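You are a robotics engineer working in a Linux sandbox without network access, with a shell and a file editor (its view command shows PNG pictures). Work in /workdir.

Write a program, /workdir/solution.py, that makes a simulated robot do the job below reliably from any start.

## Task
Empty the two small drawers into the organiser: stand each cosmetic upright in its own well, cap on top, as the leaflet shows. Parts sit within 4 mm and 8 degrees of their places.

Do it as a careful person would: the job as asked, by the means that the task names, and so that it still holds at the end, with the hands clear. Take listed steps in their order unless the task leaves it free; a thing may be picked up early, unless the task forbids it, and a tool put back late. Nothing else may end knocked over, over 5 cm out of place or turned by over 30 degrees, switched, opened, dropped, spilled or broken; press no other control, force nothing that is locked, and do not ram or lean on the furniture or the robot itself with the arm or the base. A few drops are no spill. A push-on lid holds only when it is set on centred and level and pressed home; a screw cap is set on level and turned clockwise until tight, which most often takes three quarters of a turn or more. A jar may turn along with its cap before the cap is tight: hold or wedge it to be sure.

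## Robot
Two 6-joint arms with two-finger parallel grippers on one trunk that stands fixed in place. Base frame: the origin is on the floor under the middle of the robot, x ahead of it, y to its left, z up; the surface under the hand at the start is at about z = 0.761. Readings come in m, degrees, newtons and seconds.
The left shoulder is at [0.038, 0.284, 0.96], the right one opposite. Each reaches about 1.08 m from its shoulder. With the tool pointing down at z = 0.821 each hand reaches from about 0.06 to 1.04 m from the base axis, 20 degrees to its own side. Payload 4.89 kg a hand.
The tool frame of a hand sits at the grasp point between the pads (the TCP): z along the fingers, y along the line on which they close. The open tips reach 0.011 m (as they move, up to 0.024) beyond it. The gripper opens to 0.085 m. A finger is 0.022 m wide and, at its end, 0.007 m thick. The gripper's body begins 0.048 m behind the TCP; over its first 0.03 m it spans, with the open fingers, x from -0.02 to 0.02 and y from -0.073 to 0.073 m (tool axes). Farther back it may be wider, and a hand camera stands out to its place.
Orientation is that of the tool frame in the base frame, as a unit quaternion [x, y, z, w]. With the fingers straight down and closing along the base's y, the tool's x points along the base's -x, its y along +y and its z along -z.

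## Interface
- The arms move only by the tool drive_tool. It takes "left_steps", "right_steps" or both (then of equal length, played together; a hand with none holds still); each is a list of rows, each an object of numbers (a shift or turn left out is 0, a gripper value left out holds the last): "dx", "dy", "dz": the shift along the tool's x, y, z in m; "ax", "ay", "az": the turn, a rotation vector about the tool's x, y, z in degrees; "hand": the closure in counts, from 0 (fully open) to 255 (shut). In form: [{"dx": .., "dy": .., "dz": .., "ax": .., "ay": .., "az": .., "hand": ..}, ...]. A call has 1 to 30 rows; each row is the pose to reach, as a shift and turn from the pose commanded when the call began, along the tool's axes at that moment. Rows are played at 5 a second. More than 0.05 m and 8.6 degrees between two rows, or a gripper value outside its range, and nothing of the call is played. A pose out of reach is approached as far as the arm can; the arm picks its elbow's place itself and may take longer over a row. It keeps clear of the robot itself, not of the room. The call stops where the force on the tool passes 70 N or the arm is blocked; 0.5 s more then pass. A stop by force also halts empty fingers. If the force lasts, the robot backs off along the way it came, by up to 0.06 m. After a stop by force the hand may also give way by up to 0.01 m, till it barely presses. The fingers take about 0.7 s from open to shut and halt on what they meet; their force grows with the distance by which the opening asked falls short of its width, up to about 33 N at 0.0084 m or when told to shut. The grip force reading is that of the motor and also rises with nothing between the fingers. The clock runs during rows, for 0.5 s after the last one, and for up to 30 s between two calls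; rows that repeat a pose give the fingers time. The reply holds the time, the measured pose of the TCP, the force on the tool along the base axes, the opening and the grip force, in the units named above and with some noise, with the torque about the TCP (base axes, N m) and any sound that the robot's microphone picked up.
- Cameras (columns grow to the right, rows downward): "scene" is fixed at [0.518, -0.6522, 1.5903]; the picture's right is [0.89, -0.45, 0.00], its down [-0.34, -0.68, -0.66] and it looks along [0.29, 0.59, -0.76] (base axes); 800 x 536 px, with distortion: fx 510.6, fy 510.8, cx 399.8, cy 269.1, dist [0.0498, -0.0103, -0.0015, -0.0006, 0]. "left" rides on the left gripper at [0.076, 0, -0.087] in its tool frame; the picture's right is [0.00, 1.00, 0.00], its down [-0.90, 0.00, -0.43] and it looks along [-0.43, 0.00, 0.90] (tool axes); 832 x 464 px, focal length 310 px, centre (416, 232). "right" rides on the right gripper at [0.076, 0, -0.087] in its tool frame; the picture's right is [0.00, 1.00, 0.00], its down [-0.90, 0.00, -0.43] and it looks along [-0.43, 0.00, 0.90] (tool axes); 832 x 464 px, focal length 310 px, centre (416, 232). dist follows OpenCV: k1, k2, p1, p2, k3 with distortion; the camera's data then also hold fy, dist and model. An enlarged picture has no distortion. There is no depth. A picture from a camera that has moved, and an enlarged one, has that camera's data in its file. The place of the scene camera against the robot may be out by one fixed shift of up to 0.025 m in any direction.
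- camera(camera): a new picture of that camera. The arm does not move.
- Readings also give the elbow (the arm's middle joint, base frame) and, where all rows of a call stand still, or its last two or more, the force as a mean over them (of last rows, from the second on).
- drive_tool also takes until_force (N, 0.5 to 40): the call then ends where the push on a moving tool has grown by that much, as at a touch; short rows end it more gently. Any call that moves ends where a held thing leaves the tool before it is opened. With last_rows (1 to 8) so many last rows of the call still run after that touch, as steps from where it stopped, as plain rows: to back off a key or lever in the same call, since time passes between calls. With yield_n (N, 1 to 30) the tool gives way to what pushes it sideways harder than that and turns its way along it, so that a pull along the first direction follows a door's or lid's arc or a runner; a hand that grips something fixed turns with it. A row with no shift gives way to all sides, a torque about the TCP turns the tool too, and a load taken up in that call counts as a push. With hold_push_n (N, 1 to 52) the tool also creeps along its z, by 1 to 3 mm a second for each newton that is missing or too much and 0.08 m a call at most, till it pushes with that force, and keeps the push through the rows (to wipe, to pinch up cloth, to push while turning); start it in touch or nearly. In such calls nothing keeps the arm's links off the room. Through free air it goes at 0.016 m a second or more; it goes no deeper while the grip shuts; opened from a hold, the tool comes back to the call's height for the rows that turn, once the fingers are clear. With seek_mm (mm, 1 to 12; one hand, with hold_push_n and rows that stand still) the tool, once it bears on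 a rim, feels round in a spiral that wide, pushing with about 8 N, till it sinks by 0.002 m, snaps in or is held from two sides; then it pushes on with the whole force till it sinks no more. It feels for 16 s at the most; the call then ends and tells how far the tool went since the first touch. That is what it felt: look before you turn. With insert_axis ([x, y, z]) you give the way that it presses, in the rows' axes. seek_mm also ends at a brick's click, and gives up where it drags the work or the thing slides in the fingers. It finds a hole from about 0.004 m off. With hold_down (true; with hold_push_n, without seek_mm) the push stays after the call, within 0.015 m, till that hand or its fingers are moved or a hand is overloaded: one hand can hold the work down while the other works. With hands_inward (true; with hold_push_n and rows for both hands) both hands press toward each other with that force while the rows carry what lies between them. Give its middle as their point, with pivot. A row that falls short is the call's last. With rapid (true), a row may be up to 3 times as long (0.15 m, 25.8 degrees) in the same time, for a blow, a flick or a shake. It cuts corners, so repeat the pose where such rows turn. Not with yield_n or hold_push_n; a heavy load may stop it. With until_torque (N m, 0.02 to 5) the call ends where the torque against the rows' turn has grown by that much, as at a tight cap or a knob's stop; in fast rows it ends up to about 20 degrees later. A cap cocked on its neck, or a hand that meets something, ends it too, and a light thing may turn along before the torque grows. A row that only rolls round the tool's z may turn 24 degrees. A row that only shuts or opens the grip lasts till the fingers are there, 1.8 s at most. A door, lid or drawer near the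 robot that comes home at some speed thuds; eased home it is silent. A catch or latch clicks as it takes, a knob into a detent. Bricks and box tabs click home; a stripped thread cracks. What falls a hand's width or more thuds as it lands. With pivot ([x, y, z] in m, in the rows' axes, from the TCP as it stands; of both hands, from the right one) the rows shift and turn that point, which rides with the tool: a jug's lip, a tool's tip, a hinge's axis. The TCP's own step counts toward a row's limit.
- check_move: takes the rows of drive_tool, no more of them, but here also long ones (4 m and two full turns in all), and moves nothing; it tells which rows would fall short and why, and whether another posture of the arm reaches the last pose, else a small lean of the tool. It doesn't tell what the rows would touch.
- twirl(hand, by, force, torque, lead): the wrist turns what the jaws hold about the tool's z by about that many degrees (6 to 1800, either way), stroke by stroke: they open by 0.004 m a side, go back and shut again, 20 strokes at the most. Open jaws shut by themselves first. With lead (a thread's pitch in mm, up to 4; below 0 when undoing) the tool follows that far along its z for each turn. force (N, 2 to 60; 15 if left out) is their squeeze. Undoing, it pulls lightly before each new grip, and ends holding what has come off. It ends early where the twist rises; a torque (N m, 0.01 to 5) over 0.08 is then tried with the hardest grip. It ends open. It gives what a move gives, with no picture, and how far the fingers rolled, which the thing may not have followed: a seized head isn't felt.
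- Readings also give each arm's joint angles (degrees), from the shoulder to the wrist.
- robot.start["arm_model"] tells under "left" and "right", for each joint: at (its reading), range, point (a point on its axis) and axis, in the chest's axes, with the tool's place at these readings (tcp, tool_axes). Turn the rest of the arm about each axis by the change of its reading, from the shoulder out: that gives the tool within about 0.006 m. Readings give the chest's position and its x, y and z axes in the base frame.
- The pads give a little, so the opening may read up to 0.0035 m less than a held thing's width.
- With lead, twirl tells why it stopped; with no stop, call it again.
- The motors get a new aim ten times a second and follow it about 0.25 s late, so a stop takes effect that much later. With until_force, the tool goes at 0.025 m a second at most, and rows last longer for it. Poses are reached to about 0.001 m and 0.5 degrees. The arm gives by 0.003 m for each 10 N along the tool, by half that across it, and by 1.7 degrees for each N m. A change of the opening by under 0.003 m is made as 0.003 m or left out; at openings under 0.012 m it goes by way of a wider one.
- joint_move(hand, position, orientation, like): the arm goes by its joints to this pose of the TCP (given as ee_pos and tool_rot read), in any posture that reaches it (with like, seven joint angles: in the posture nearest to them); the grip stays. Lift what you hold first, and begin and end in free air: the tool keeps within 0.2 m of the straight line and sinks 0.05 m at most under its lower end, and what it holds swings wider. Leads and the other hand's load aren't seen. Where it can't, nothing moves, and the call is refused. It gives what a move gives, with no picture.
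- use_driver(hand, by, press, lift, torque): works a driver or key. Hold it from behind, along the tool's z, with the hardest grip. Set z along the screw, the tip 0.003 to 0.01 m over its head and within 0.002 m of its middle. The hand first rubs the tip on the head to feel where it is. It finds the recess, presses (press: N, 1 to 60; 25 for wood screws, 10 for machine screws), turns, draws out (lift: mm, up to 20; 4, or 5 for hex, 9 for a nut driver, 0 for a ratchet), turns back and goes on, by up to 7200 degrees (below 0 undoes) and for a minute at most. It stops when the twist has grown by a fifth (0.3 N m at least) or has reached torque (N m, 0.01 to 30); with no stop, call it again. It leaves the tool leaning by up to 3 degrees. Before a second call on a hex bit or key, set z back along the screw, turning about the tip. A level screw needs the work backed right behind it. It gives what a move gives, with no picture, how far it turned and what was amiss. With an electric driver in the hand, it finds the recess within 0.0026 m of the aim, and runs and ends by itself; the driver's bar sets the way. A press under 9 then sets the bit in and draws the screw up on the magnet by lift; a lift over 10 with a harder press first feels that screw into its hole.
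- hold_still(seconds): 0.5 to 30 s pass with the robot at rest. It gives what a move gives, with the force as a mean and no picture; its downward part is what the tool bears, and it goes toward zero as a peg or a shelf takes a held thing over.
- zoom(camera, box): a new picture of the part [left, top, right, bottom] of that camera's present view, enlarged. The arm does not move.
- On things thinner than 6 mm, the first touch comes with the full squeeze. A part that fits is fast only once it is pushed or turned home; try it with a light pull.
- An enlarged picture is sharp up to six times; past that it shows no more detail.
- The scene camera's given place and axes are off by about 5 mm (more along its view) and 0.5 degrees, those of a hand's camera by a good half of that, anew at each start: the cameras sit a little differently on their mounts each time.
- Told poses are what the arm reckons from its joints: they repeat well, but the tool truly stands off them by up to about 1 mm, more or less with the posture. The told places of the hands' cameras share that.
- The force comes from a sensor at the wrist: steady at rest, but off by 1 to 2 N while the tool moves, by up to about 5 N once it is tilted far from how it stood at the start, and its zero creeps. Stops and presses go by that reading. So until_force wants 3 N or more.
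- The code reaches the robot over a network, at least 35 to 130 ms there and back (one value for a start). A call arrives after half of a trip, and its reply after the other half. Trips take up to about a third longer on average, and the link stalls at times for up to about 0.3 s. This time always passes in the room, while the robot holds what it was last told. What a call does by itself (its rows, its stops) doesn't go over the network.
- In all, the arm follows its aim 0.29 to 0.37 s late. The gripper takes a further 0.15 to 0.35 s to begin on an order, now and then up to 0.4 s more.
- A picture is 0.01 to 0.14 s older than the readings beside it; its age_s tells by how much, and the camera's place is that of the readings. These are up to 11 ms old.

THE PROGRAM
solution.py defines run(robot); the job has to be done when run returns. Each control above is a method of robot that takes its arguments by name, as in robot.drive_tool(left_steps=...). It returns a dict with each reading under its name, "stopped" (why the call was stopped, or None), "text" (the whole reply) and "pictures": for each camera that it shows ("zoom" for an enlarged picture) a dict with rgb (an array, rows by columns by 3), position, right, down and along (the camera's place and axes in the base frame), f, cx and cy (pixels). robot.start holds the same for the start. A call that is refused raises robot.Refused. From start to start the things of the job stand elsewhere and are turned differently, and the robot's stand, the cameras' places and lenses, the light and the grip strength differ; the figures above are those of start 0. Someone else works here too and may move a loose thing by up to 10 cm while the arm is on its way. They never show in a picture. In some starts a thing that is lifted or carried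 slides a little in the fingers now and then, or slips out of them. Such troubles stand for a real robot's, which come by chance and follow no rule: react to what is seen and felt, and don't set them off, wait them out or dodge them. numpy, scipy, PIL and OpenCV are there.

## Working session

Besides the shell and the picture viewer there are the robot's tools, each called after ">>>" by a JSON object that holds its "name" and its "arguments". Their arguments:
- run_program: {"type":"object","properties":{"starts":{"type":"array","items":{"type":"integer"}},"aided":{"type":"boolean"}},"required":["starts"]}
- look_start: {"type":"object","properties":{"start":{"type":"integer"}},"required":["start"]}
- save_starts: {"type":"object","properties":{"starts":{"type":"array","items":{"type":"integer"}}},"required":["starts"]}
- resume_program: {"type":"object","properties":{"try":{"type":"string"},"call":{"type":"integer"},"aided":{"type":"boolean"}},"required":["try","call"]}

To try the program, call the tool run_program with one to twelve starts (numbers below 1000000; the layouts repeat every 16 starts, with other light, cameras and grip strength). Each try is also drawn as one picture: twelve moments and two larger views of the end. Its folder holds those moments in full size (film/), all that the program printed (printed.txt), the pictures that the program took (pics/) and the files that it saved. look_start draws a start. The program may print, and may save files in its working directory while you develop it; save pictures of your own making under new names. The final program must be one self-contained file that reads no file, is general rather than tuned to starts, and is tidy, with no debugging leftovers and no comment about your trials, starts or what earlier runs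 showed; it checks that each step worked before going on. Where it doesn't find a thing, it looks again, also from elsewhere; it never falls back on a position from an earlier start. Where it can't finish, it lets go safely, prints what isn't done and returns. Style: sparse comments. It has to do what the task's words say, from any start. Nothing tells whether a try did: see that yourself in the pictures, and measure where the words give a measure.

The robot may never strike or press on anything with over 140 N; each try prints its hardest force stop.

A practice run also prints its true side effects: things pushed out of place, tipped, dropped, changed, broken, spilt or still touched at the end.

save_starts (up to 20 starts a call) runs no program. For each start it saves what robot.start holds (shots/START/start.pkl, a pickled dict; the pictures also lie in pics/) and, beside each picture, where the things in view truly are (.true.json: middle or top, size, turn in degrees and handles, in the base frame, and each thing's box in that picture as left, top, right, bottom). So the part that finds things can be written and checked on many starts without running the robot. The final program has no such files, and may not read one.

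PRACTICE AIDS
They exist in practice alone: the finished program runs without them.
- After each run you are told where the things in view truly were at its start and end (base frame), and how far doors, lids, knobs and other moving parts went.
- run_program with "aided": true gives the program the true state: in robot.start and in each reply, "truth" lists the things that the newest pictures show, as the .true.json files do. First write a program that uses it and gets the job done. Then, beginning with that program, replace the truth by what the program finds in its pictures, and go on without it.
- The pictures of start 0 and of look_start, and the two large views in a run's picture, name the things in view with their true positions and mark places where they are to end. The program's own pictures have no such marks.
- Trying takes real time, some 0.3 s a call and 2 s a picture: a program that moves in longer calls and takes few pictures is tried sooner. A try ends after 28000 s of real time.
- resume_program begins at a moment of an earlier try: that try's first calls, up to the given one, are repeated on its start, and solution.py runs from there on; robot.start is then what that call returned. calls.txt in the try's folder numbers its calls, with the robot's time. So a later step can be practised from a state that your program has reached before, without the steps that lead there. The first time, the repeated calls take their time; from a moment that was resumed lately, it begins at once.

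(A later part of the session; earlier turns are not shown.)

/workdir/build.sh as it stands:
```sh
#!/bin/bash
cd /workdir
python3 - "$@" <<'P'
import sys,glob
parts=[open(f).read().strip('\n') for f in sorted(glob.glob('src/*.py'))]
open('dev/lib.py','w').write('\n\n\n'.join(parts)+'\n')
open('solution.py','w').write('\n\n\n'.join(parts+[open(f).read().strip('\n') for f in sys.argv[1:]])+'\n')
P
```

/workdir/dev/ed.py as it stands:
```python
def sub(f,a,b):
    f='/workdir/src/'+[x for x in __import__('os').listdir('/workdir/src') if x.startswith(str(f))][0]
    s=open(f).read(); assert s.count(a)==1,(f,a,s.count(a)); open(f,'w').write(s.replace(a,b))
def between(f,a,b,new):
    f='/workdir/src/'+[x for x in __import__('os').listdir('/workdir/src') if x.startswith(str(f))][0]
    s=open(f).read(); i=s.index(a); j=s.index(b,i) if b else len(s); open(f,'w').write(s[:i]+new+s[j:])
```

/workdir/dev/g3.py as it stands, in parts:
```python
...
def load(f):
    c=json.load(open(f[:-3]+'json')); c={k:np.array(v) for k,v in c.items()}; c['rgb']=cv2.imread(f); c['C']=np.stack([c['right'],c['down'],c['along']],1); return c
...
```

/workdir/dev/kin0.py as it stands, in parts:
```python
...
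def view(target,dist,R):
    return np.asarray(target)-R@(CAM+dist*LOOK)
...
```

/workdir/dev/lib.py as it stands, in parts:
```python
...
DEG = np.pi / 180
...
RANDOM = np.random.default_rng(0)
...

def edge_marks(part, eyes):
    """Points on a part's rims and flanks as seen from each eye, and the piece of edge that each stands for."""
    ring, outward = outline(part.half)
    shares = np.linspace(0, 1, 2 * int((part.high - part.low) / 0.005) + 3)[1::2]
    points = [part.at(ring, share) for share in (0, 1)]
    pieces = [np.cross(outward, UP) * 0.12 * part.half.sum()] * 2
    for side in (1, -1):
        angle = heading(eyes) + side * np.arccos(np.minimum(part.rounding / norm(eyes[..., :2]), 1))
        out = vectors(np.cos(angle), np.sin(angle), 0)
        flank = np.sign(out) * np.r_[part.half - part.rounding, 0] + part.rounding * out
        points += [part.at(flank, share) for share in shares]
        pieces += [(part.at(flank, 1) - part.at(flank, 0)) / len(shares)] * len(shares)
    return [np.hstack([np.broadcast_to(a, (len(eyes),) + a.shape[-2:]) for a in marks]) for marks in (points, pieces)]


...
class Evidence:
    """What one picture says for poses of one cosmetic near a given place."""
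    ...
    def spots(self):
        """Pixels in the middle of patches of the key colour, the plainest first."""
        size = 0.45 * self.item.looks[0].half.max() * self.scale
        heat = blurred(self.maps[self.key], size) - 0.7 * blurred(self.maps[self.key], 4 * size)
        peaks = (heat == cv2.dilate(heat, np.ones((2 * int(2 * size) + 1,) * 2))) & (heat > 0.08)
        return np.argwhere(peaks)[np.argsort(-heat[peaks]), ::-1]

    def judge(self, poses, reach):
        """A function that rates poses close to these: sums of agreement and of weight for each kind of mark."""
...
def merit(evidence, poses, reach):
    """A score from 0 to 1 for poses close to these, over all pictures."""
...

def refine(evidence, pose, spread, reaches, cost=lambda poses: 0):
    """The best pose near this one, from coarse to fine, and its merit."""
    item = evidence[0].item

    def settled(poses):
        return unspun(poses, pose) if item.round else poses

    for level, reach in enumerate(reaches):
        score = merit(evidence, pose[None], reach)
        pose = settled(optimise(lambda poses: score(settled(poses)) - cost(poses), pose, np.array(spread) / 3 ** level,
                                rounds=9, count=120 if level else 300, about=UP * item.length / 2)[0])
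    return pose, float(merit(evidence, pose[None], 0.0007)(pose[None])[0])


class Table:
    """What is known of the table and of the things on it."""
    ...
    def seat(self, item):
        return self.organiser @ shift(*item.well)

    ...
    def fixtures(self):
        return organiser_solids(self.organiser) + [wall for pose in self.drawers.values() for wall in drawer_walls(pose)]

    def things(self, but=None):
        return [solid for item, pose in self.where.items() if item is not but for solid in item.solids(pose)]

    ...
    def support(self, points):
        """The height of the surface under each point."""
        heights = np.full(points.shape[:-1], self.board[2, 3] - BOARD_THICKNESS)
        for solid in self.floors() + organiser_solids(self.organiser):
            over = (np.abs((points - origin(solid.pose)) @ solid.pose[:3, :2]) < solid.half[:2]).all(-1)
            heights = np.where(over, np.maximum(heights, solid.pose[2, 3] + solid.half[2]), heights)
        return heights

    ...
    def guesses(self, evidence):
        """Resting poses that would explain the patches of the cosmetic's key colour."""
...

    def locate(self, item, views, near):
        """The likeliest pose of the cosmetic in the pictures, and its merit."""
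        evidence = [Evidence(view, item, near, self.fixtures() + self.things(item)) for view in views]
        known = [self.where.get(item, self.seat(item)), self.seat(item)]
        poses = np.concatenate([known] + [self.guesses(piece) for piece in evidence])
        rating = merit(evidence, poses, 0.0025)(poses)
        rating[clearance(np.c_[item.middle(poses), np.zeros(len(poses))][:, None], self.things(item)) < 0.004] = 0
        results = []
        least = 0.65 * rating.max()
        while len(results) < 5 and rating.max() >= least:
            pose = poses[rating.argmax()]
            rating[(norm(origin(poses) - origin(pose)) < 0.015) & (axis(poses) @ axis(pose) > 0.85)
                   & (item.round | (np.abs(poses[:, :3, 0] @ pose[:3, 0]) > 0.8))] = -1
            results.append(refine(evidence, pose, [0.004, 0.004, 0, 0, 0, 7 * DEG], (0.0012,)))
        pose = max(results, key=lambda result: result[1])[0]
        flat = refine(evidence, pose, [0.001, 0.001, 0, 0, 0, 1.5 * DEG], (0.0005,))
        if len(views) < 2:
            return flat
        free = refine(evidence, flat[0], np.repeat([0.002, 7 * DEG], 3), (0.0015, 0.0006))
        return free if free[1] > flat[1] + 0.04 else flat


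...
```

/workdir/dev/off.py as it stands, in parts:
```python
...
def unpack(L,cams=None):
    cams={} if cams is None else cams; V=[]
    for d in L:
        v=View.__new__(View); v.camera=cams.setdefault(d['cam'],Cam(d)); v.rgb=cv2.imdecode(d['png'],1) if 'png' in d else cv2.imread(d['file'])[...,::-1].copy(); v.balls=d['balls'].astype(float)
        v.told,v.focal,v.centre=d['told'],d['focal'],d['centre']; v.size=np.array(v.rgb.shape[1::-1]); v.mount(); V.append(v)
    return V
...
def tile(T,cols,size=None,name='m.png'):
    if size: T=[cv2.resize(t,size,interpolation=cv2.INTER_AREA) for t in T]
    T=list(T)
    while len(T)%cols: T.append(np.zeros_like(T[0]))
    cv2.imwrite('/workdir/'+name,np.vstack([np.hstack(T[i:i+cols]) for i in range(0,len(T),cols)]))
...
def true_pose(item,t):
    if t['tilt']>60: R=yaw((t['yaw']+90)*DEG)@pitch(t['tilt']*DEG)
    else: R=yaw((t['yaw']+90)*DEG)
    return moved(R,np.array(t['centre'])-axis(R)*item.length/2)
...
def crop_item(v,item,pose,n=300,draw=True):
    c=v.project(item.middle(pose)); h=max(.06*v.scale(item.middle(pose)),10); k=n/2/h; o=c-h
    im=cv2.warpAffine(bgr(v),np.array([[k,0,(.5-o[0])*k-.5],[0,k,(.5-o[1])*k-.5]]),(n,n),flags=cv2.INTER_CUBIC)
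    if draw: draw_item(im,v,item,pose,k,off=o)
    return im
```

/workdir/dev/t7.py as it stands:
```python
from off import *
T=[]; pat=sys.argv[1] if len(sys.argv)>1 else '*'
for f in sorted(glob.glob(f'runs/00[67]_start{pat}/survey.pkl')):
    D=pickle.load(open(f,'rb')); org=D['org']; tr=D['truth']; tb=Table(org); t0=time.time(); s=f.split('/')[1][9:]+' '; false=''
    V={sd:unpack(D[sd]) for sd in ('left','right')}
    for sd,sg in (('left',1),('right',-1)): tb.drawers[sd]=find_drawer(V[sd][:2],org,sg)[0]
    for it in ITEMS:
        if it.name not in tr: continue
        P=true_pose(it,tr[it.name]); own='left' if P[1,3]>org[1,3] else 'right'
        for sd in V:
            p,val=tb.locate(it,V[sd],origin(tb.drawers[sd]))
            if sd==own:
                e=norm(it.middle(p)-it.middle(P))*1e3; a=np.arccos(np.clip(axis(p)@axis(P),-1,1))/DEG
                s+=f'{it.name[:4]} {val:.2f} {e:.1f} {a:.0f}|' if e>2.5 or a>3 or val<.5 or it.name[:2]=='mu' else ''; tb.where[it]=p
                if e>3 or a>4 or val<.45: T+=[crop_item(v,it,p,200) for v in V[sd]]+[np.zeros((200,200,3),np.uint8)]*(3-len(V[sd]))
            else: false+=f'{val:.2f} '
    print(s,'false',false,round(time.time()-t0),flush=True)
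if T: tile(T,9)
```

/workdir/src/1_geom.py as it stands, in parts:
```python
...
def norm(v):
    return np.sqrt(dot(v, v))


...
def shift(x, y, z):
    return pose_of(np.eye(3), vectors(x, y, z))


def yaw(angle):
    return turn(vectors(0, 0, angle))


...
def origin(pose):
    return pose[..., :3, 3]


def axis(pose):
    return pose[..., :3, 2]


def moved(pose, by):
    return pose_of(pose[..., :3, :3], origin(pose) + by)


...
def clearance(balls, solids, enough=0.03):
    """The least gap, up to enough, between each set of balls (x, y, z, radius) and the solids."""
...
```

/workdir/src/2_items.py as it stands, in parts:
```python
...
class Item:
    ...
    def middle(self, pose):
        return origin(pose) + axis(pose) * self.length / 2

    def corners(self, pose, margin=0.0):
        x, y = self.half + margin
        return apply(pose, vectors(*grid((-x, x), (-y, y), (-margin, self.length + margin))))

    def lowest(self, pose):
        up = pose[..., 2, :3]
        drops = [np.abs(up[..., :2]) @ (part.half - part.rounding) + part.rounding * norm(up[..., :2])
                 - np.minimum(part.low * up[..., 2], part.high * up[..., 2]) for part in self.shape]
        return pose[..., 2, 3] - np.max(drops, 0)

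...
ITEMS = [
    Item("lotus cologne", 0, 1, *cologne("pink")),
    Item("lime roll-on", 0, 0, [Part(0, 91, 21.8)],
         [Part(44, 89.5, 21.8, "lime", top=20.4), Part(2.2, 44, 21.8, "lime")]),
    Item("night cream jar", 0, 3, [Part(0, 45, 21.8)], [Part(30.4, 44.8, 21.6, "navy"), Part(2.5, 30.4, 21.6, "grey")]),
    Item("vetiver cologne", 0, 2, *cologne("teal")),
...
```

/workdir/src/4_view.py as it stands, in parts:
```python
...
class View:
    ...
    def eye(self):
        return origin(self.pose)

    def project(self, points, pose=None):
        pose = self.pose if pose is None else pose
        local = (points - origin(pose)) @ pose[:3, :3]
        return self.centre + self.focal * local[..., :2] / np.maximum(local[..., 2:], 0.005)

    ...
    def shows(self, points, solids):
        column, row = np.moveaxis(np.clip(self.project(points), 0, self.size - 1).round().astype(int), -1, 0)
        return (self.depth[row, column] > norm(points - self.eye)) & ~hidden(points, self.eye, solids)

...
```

```bash
cd /workdir && cat > dev/t12.py <<'E'
from off import *
T=[]
for s,name in [(int(a.split(':')[0]),a.split(':')[1]) for a in sys.argv[1:]]:
    D=pickle.load(open(glob.glob(f'runs/00[67]_start{s}/survey.pkl')[0],'rb')); org=D['org']; tr=D['truth']; tb=Table(org)
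    it=[i for i in ITEMS if i.name.startswith(name)][0]; P=true_pose(it,tr[it.name]); sd='left' if P[1,3]>org[1,3] else 'right'; V=unpack(D[sd])
    ev=[Evidence(v,it,it.middle(P),[]) for v in V]; p,val=refine(ev,P,[.001,.001,0,0,0,1*DEG],(.0005,))
    for e in ev:
        j=e.judge(p[None],.0007)(p[None])[...,0]; sp=e.spots(); print(s,'%.2f'%val,j[:,0]/(j[:,1]+1e-6),j[:,1],'rank',norm(sp-e.view.project(it.middle(p))).argmin() if len(sp) else None)
        v=e.view; T.append(crop_item(v,it,p,200,False)); rgb=v.rgb; v.rgb=np.uint8(np.dstack([e.maps[e.key]*255]*3)); T.append(crop_item(v,it,p,200)); v.rgb=rgb
    T+=[T[0]*0]*(-len(T)%6)
tile(T,6)
E
python3 dev/t12.py 17:mu 2:mu 27:mu 23:bri 30:lot
```

```text
17 0.49 [0.47 0.15 0.51 0.48] [1.   0.38 1.   0.86] rank 0
17 0.49 [0.4  0.26 0.37 0.34] [1.   0.39 1.   0.87] rank 1
17 0.49 [0.59 0.41 0.78 0.81] [1.   0.37 1.   0.86] rank 0
2 0.45 [0.5  0.22 0.53 0.52] [1.   0.37 1.   0.86] rank 0
2 0.45 [0.45 0.35 0.37 0.36] [1.   0.37 1.   0.87] rank 0
2 0.45 [0. 0. 0. 0.] [0. 0. 0. 0.] rank 33
27 0.48 [0.46 0.18 0.37 0.31] [1.   0.38 1.   0.86] rank 0
27 0.48 [0.41 0.3  0.34 0.28] [1.   0.37 1.   0.86] rank 0
27 0.48 [0.6  0.46 0.83 0.84] [1.   0.38 1.   0.87] rank 0
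23 0.52 [0.52 0.61 0.56 0.71] [1.   0.2  1.   0.12] rank 0
23 0.52 [0.38 0.54 0.55 0.62] [1.   0.16 1.   0.12] rank 0
23 0.52 [0. 0. 0. 0.] [0. 0. 0. 0.] rank 3
30 0.58 [0.58 0.33 0.77 0.77] [1.   0.71 1.   1.  ] rank 0
30 0.58 [0.53 0.24 0.64 0.64] [1.   0.71 1.   1.  ] rank 0
30 0.58 [0.63 0.43 0.6  0.6 ] [0.59 0.45 0.63 0.63] rank 0
```

View /workdir/m.png

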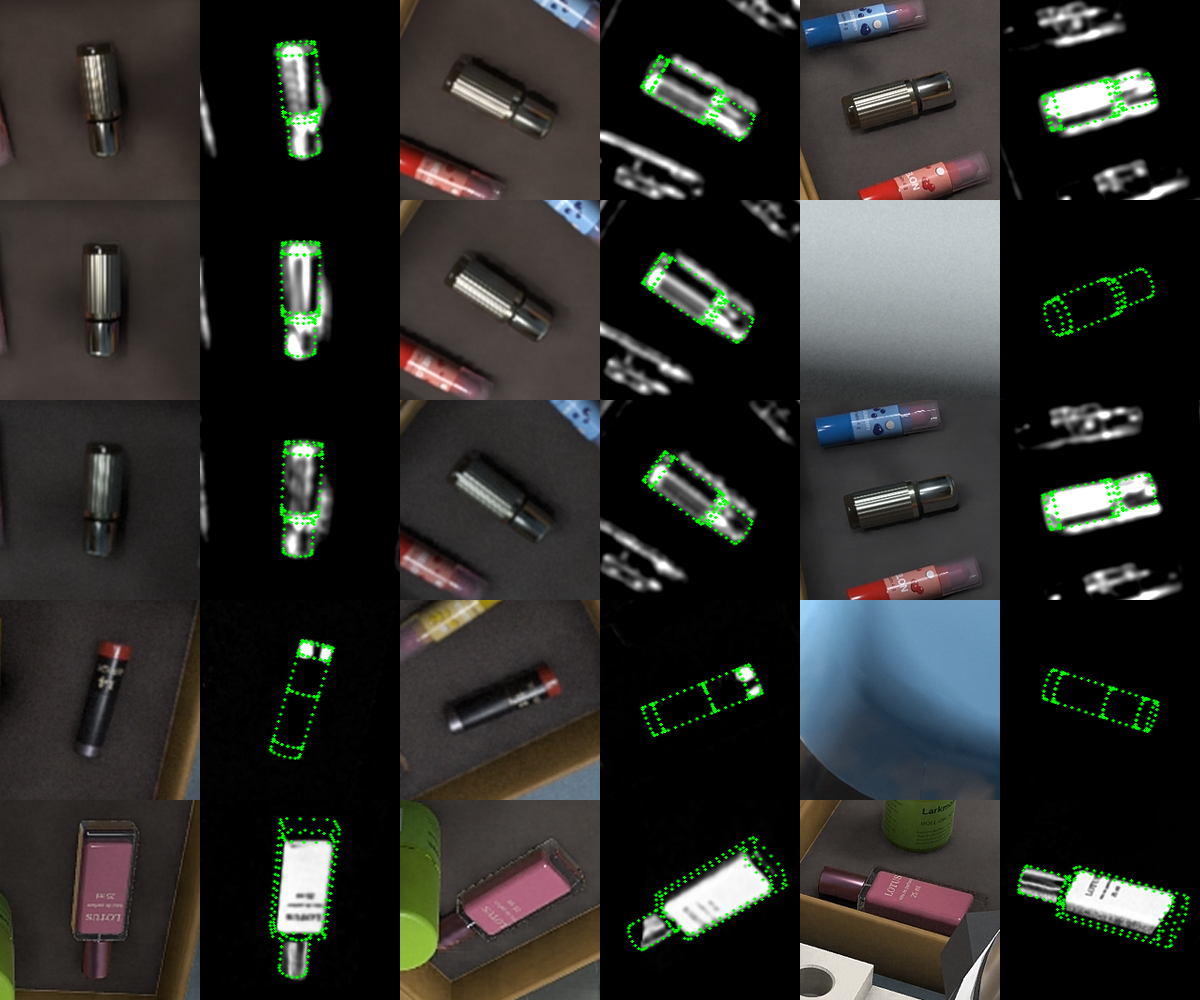

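```bash
cd /workdir && python3 - <<'E'
import sys; sys.path.insert(0,'dev')
from ed import *
between(6,'    def locate',None,'''    def evidence(self, item, views, near):
        return [Evidence(view, item, near, self.fixtures() + self.things(item)) for view in views]

    def locate(self, item, views, near):
        """Likely poses of the cosmetic in the pictures, the best first."""
        evidence = self.evidence(item, views, near)
        if not evidence:
            return []
        known = [self.where.get(item, self.seat(item)), self.seat(item)]
        poses = np.concatenate([known] + [self.guesses(piece) for piece in evidence])
        for count in (150, 50):
            poses, rating = climb(evidence, poses, count)
        rating[clearance(np.c_[item.middle(poses), np.zeros(len(poses))][:, None], self.things(item)) < 0.004] = 0
        finds = []
        least = max(0.7 * rating.max(), 0.2)
        while len(finds) < 5 and rating.max() >= least:
            pose = poses[rating.argmax()]
            rating[(norm(origin(poses) - origin(pose)) < 0.008) & (axis(poses) @ axis(pose) > 0.9)
                   & (item.round | (np.abs(poses[:, :3, 0] @ pose[:3, 0]) > 0.8))] = 0
            finds.append(refine(evidence, pose, [0.003, 0.003, 0, 0, 0, 5 * DEG], (0.001,)))
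        finds.sort(key=lambda find: -find.merit)
        return [self.polish(evidence, find.pose) for find in finds[:1]] + finds[1:]

    def polish(self, evidence, pose):
        """Fit a resting pose finely, and let it lean if the pictures clearly say so."""
        item = evidence[0].item
        flat = refine(evidence, pose, [0.001, 0.001, 0, 0, 0, 1.5 * DEG], (0.0005,))
        if sum(piece.view.shows(item.corners(pose), piece.solids).any() for piece in evidence) < 2:
            return flat
        floor = self.support(item.corners(pose)).min() - 0.001
        free = refine(evidence, flat.pose, np.repeat([0.002, 7 * DEG], 3), (0.0015, 0.0006),
                      lambda poses: 50 * np.maximum(floor - item.lowest(poses), 0))
        return free if free.merit > flat.merit + 0.04 else flat
''')
sub(6,'''def refine(''','''def climb(evidence, poses, count):
    """Nudge each pose along the table toward a better score, and keep that many of the best."""
    score = merit(evidence, poses, 0.002)
    rating = score(poses)
    for size in np.geomspace(1, 0.4, 7):
        x, y, angle = RANDOM.standard_normal((3, len(poses))) * size
        middle = evidence[0].item.middle(poses)
        trial = moved(shift(0.005 * x, 0.005 * y, 0) @ yaw(4 * DEG * angle) @ moved(poses, -middle), middle)
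        tried = score(trial)
        poses, rating = np.where((tried > rating)[:, None, None], trial, poses), np.maximum(tried, rating)
    best = np.argsort(-rating)[:count]
    return poses[best], rating[best]


def refine(''')
sub(6,'''    """The best pose near this one, from coarse to fine, and its merit."""''','''    """The best pose near this one, from coarse to fine."""''')
sub(6,'return pose, float(merit(evidence, pose[None], 0.0007)(pose[None])[0])','return Find(pose, float(merit(evidence, pose[None], 0.0007)(pose[None])[0]))')
sub(6,'def edge_marks','Find = namedtuple("Find", "pose merit")\n\n\ndef edge_marks')
sub(6,'size = 0.45 * self.item','size = 0.55 * self.item')
E
./build.sh; sed -i "s/p,val=tb.locate(it,V\[sd\],origin(tb.drawers\[sd\]))/p,val=(tb.locate(it,V[sd],origin(tb.drawers[sd]))+[(np.eye(4),0)])[0]/" dev/t7.py;  python3 dev/t7.py '2[0-9]' > /tmp/a.txt & python3 dev/t7.py '[236]'; python3 dev/t7.py '[13]?'; wait; cat /tmp/a.txt
cat > dev/t13.py <<'E'
from off import *
for f in sorted(glob.glob('runs/008*/close.pkl'))[int(sys.argv[1])::2]:
    D=pickle.load(open(f,'rb')); org=D['org']; tr=D['truth']; tb=Table(org); s=''
    for k,t in tr.items():
        if 'small drawer' in k: tb.drawers[k]=shift(*t['centre'][:2],org[2,3]+.005)@yaw((t['yaw']+90)*DEG)@shift(.0125,0,0)
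    for it in ITEMS:
        P=true_pose(it,tr[it.name]); s+=it.name[:4]
        for v in unpack(D[it.name]):
            p,val=(tb.locate(it,[v],it.middle(P))+[(np.eye(4),0)])[0]
            e=norm(it.middle(p)-it.middle(P))*1e3; a=np.arccos(np.clip(axis(p)@axis(P),-1,1))/DEG
            s+=f' {val*100:.0f}'+(f'({e:.1f},{a:.0f})' if e>2.5 or a>3 else '')
        s+='|'
    print(s)
E
python3 dev/t13.py 0 > /tmp/a.txt & python3 dev/t13.py 1; wait; cat /tmp/a.txt
```

```text
2 mint 0.50 2.6 24|musk 0.38 325.8 96| false 0.29 0.00 0.40 0.00 0.37 0.00 0.40 0.40 0.21 0.00 0.46 0.31  17
6 musk 0.56 0.4 1| false 0.24 0.00 0.30 0.00 0.00 0.00 0.38 0.41 0.00 0.00 0.48 0.39  18
17 musk 0.40 4.3 174| false 0.22 0.00 0.33 0.00 0.00 0.00 0.44 0.37 0.00 0.00 0.45 0.42  18
19 mint 0.47 0.9 0|musk 0.46 1.5 1| false 0.26 0.00 0.34 0.00 0.00 0.00 0.44 0.41 0.00 0.00 0.45 0.31  19
30 nigh 0.70 0.5 10|musk 0.56 1.0 1| false 0.23 0.17 0.30 0.00 0.00 0.15 0.43 0.41 0.22 0.00 0.48 0.30  20
31 musk 0.56 1.6 1| false 0.27 0.00 0.32 0.00 0.00 0.00 0.42 0.38 0.00 0.00 0.46 0.35  17
20 nigh 0.66 1.7 15|lila 0.45 1.5 0|musk 0.48 1.4 0|apri 0.47 1.5 0|bric 0.44 1.5 0| false 0.25 0.00 0.22 0.00 0.00 0.00 0.35 0.41 0.00 0.00 0.45 0.32  18
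21 musk 0.46 1.1 0| false 0.29 0.00 0.39 0.00 0.00 0.00 0.38 0.43 0.00 0.41 0.49 0.32  17
23 musk 0.49 0.9 2| false 0.31 0.15 0.31 0.19 0.00 0.00 0.37 0.42 0.22 0.00 0.45 0.25  19
24 mint 0.50 1.5 0|musk 0.42 1.2 1| false 0.28 0.00 0.29 0.00 0.00 0.00 0.37 0.38 0.00 0.00 0.46 0.27  18
25 nigh 0.63 1.0 12|musk 0.44 2.0 1| false 0.26 0.00 0.31 0.00 0.00 0.00 0.41 0.43 0.00 0.00 0.43 0.31  19
26 mint 0.48 0.8 0|musk 0.45 0.8 0| false 0.30 0.19 0.32 0.00 0.00 0.00 0.41 0.40 0.00 0.00 0.44 0.36  18
27 musk 0.48 0.7 0| false 0.32 0.00 0.35 0.00 0.00 0.00 0.41 0.31 0.00 0.00 0.45 0.28  17
28 musk 0.55 1.7 0| false 0.32 0.00 0.32 0.00 0.00 0.00 0.38 0.43 0.00 0.34 0.47 0.48  18
lotu 75(23.7,180) 52 65 73|lime 78 74 75 75|nigh 87 79 85 81|veti 74(21.7,180) 61 63 72|mint 65 66 68 61|lila 65 66 72 40(73.5,180)|musk 74 72 70 73|apri 68 69 79|blue 82 80 77 81|bana 84 73 76|bric 74 72 75|melo 83 81 78 79|
lotu 76 68 68 71|lime 81 73 73(3.4,0) 77|nigh 86 70 81 83|veti 72 48(15.4,0) 64 68|mint 63 67 74 59|lila 69 62 70(3.7,0) 67|musk 77(2.9,0) 72 70 75|apri 64 67 79(2.5,0) 78|blue 82 80 76 81|bana 84 75 78 77|bric 74 73 75 75|melo 83 82 79 81|
lotu 78(24.7,180) 67 69(3.3,1) 73|lime 81 74 74 79|nigh 88 73 81 78|veti 69(21.4,180) 55(17.2,1) 65 72|mint 66 65 72 73|lila 68 68 73(3.4,0) 69|musk 76 72 69 62(1.3,5)|apri 68 66 79 62|blue 81 78 76 75|bana 84 78 78 81|bric 77 74 78 74|melo 83 81 77 50|
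lotu 71(21.6,180) 60 67 76|lime 79 74 74 78|nigh 85 72 84 80|veti 73(23.4,180) 59 60 70(10.1,0)|mint 70 66 73 71|lila 68 67 74 67|musk 72 71 66 70|apri 71 69 77 68|blue 83 79 77 74|bana 85 75 78 80|bric 77 73 78 76|melo 83 79 78 80|
```

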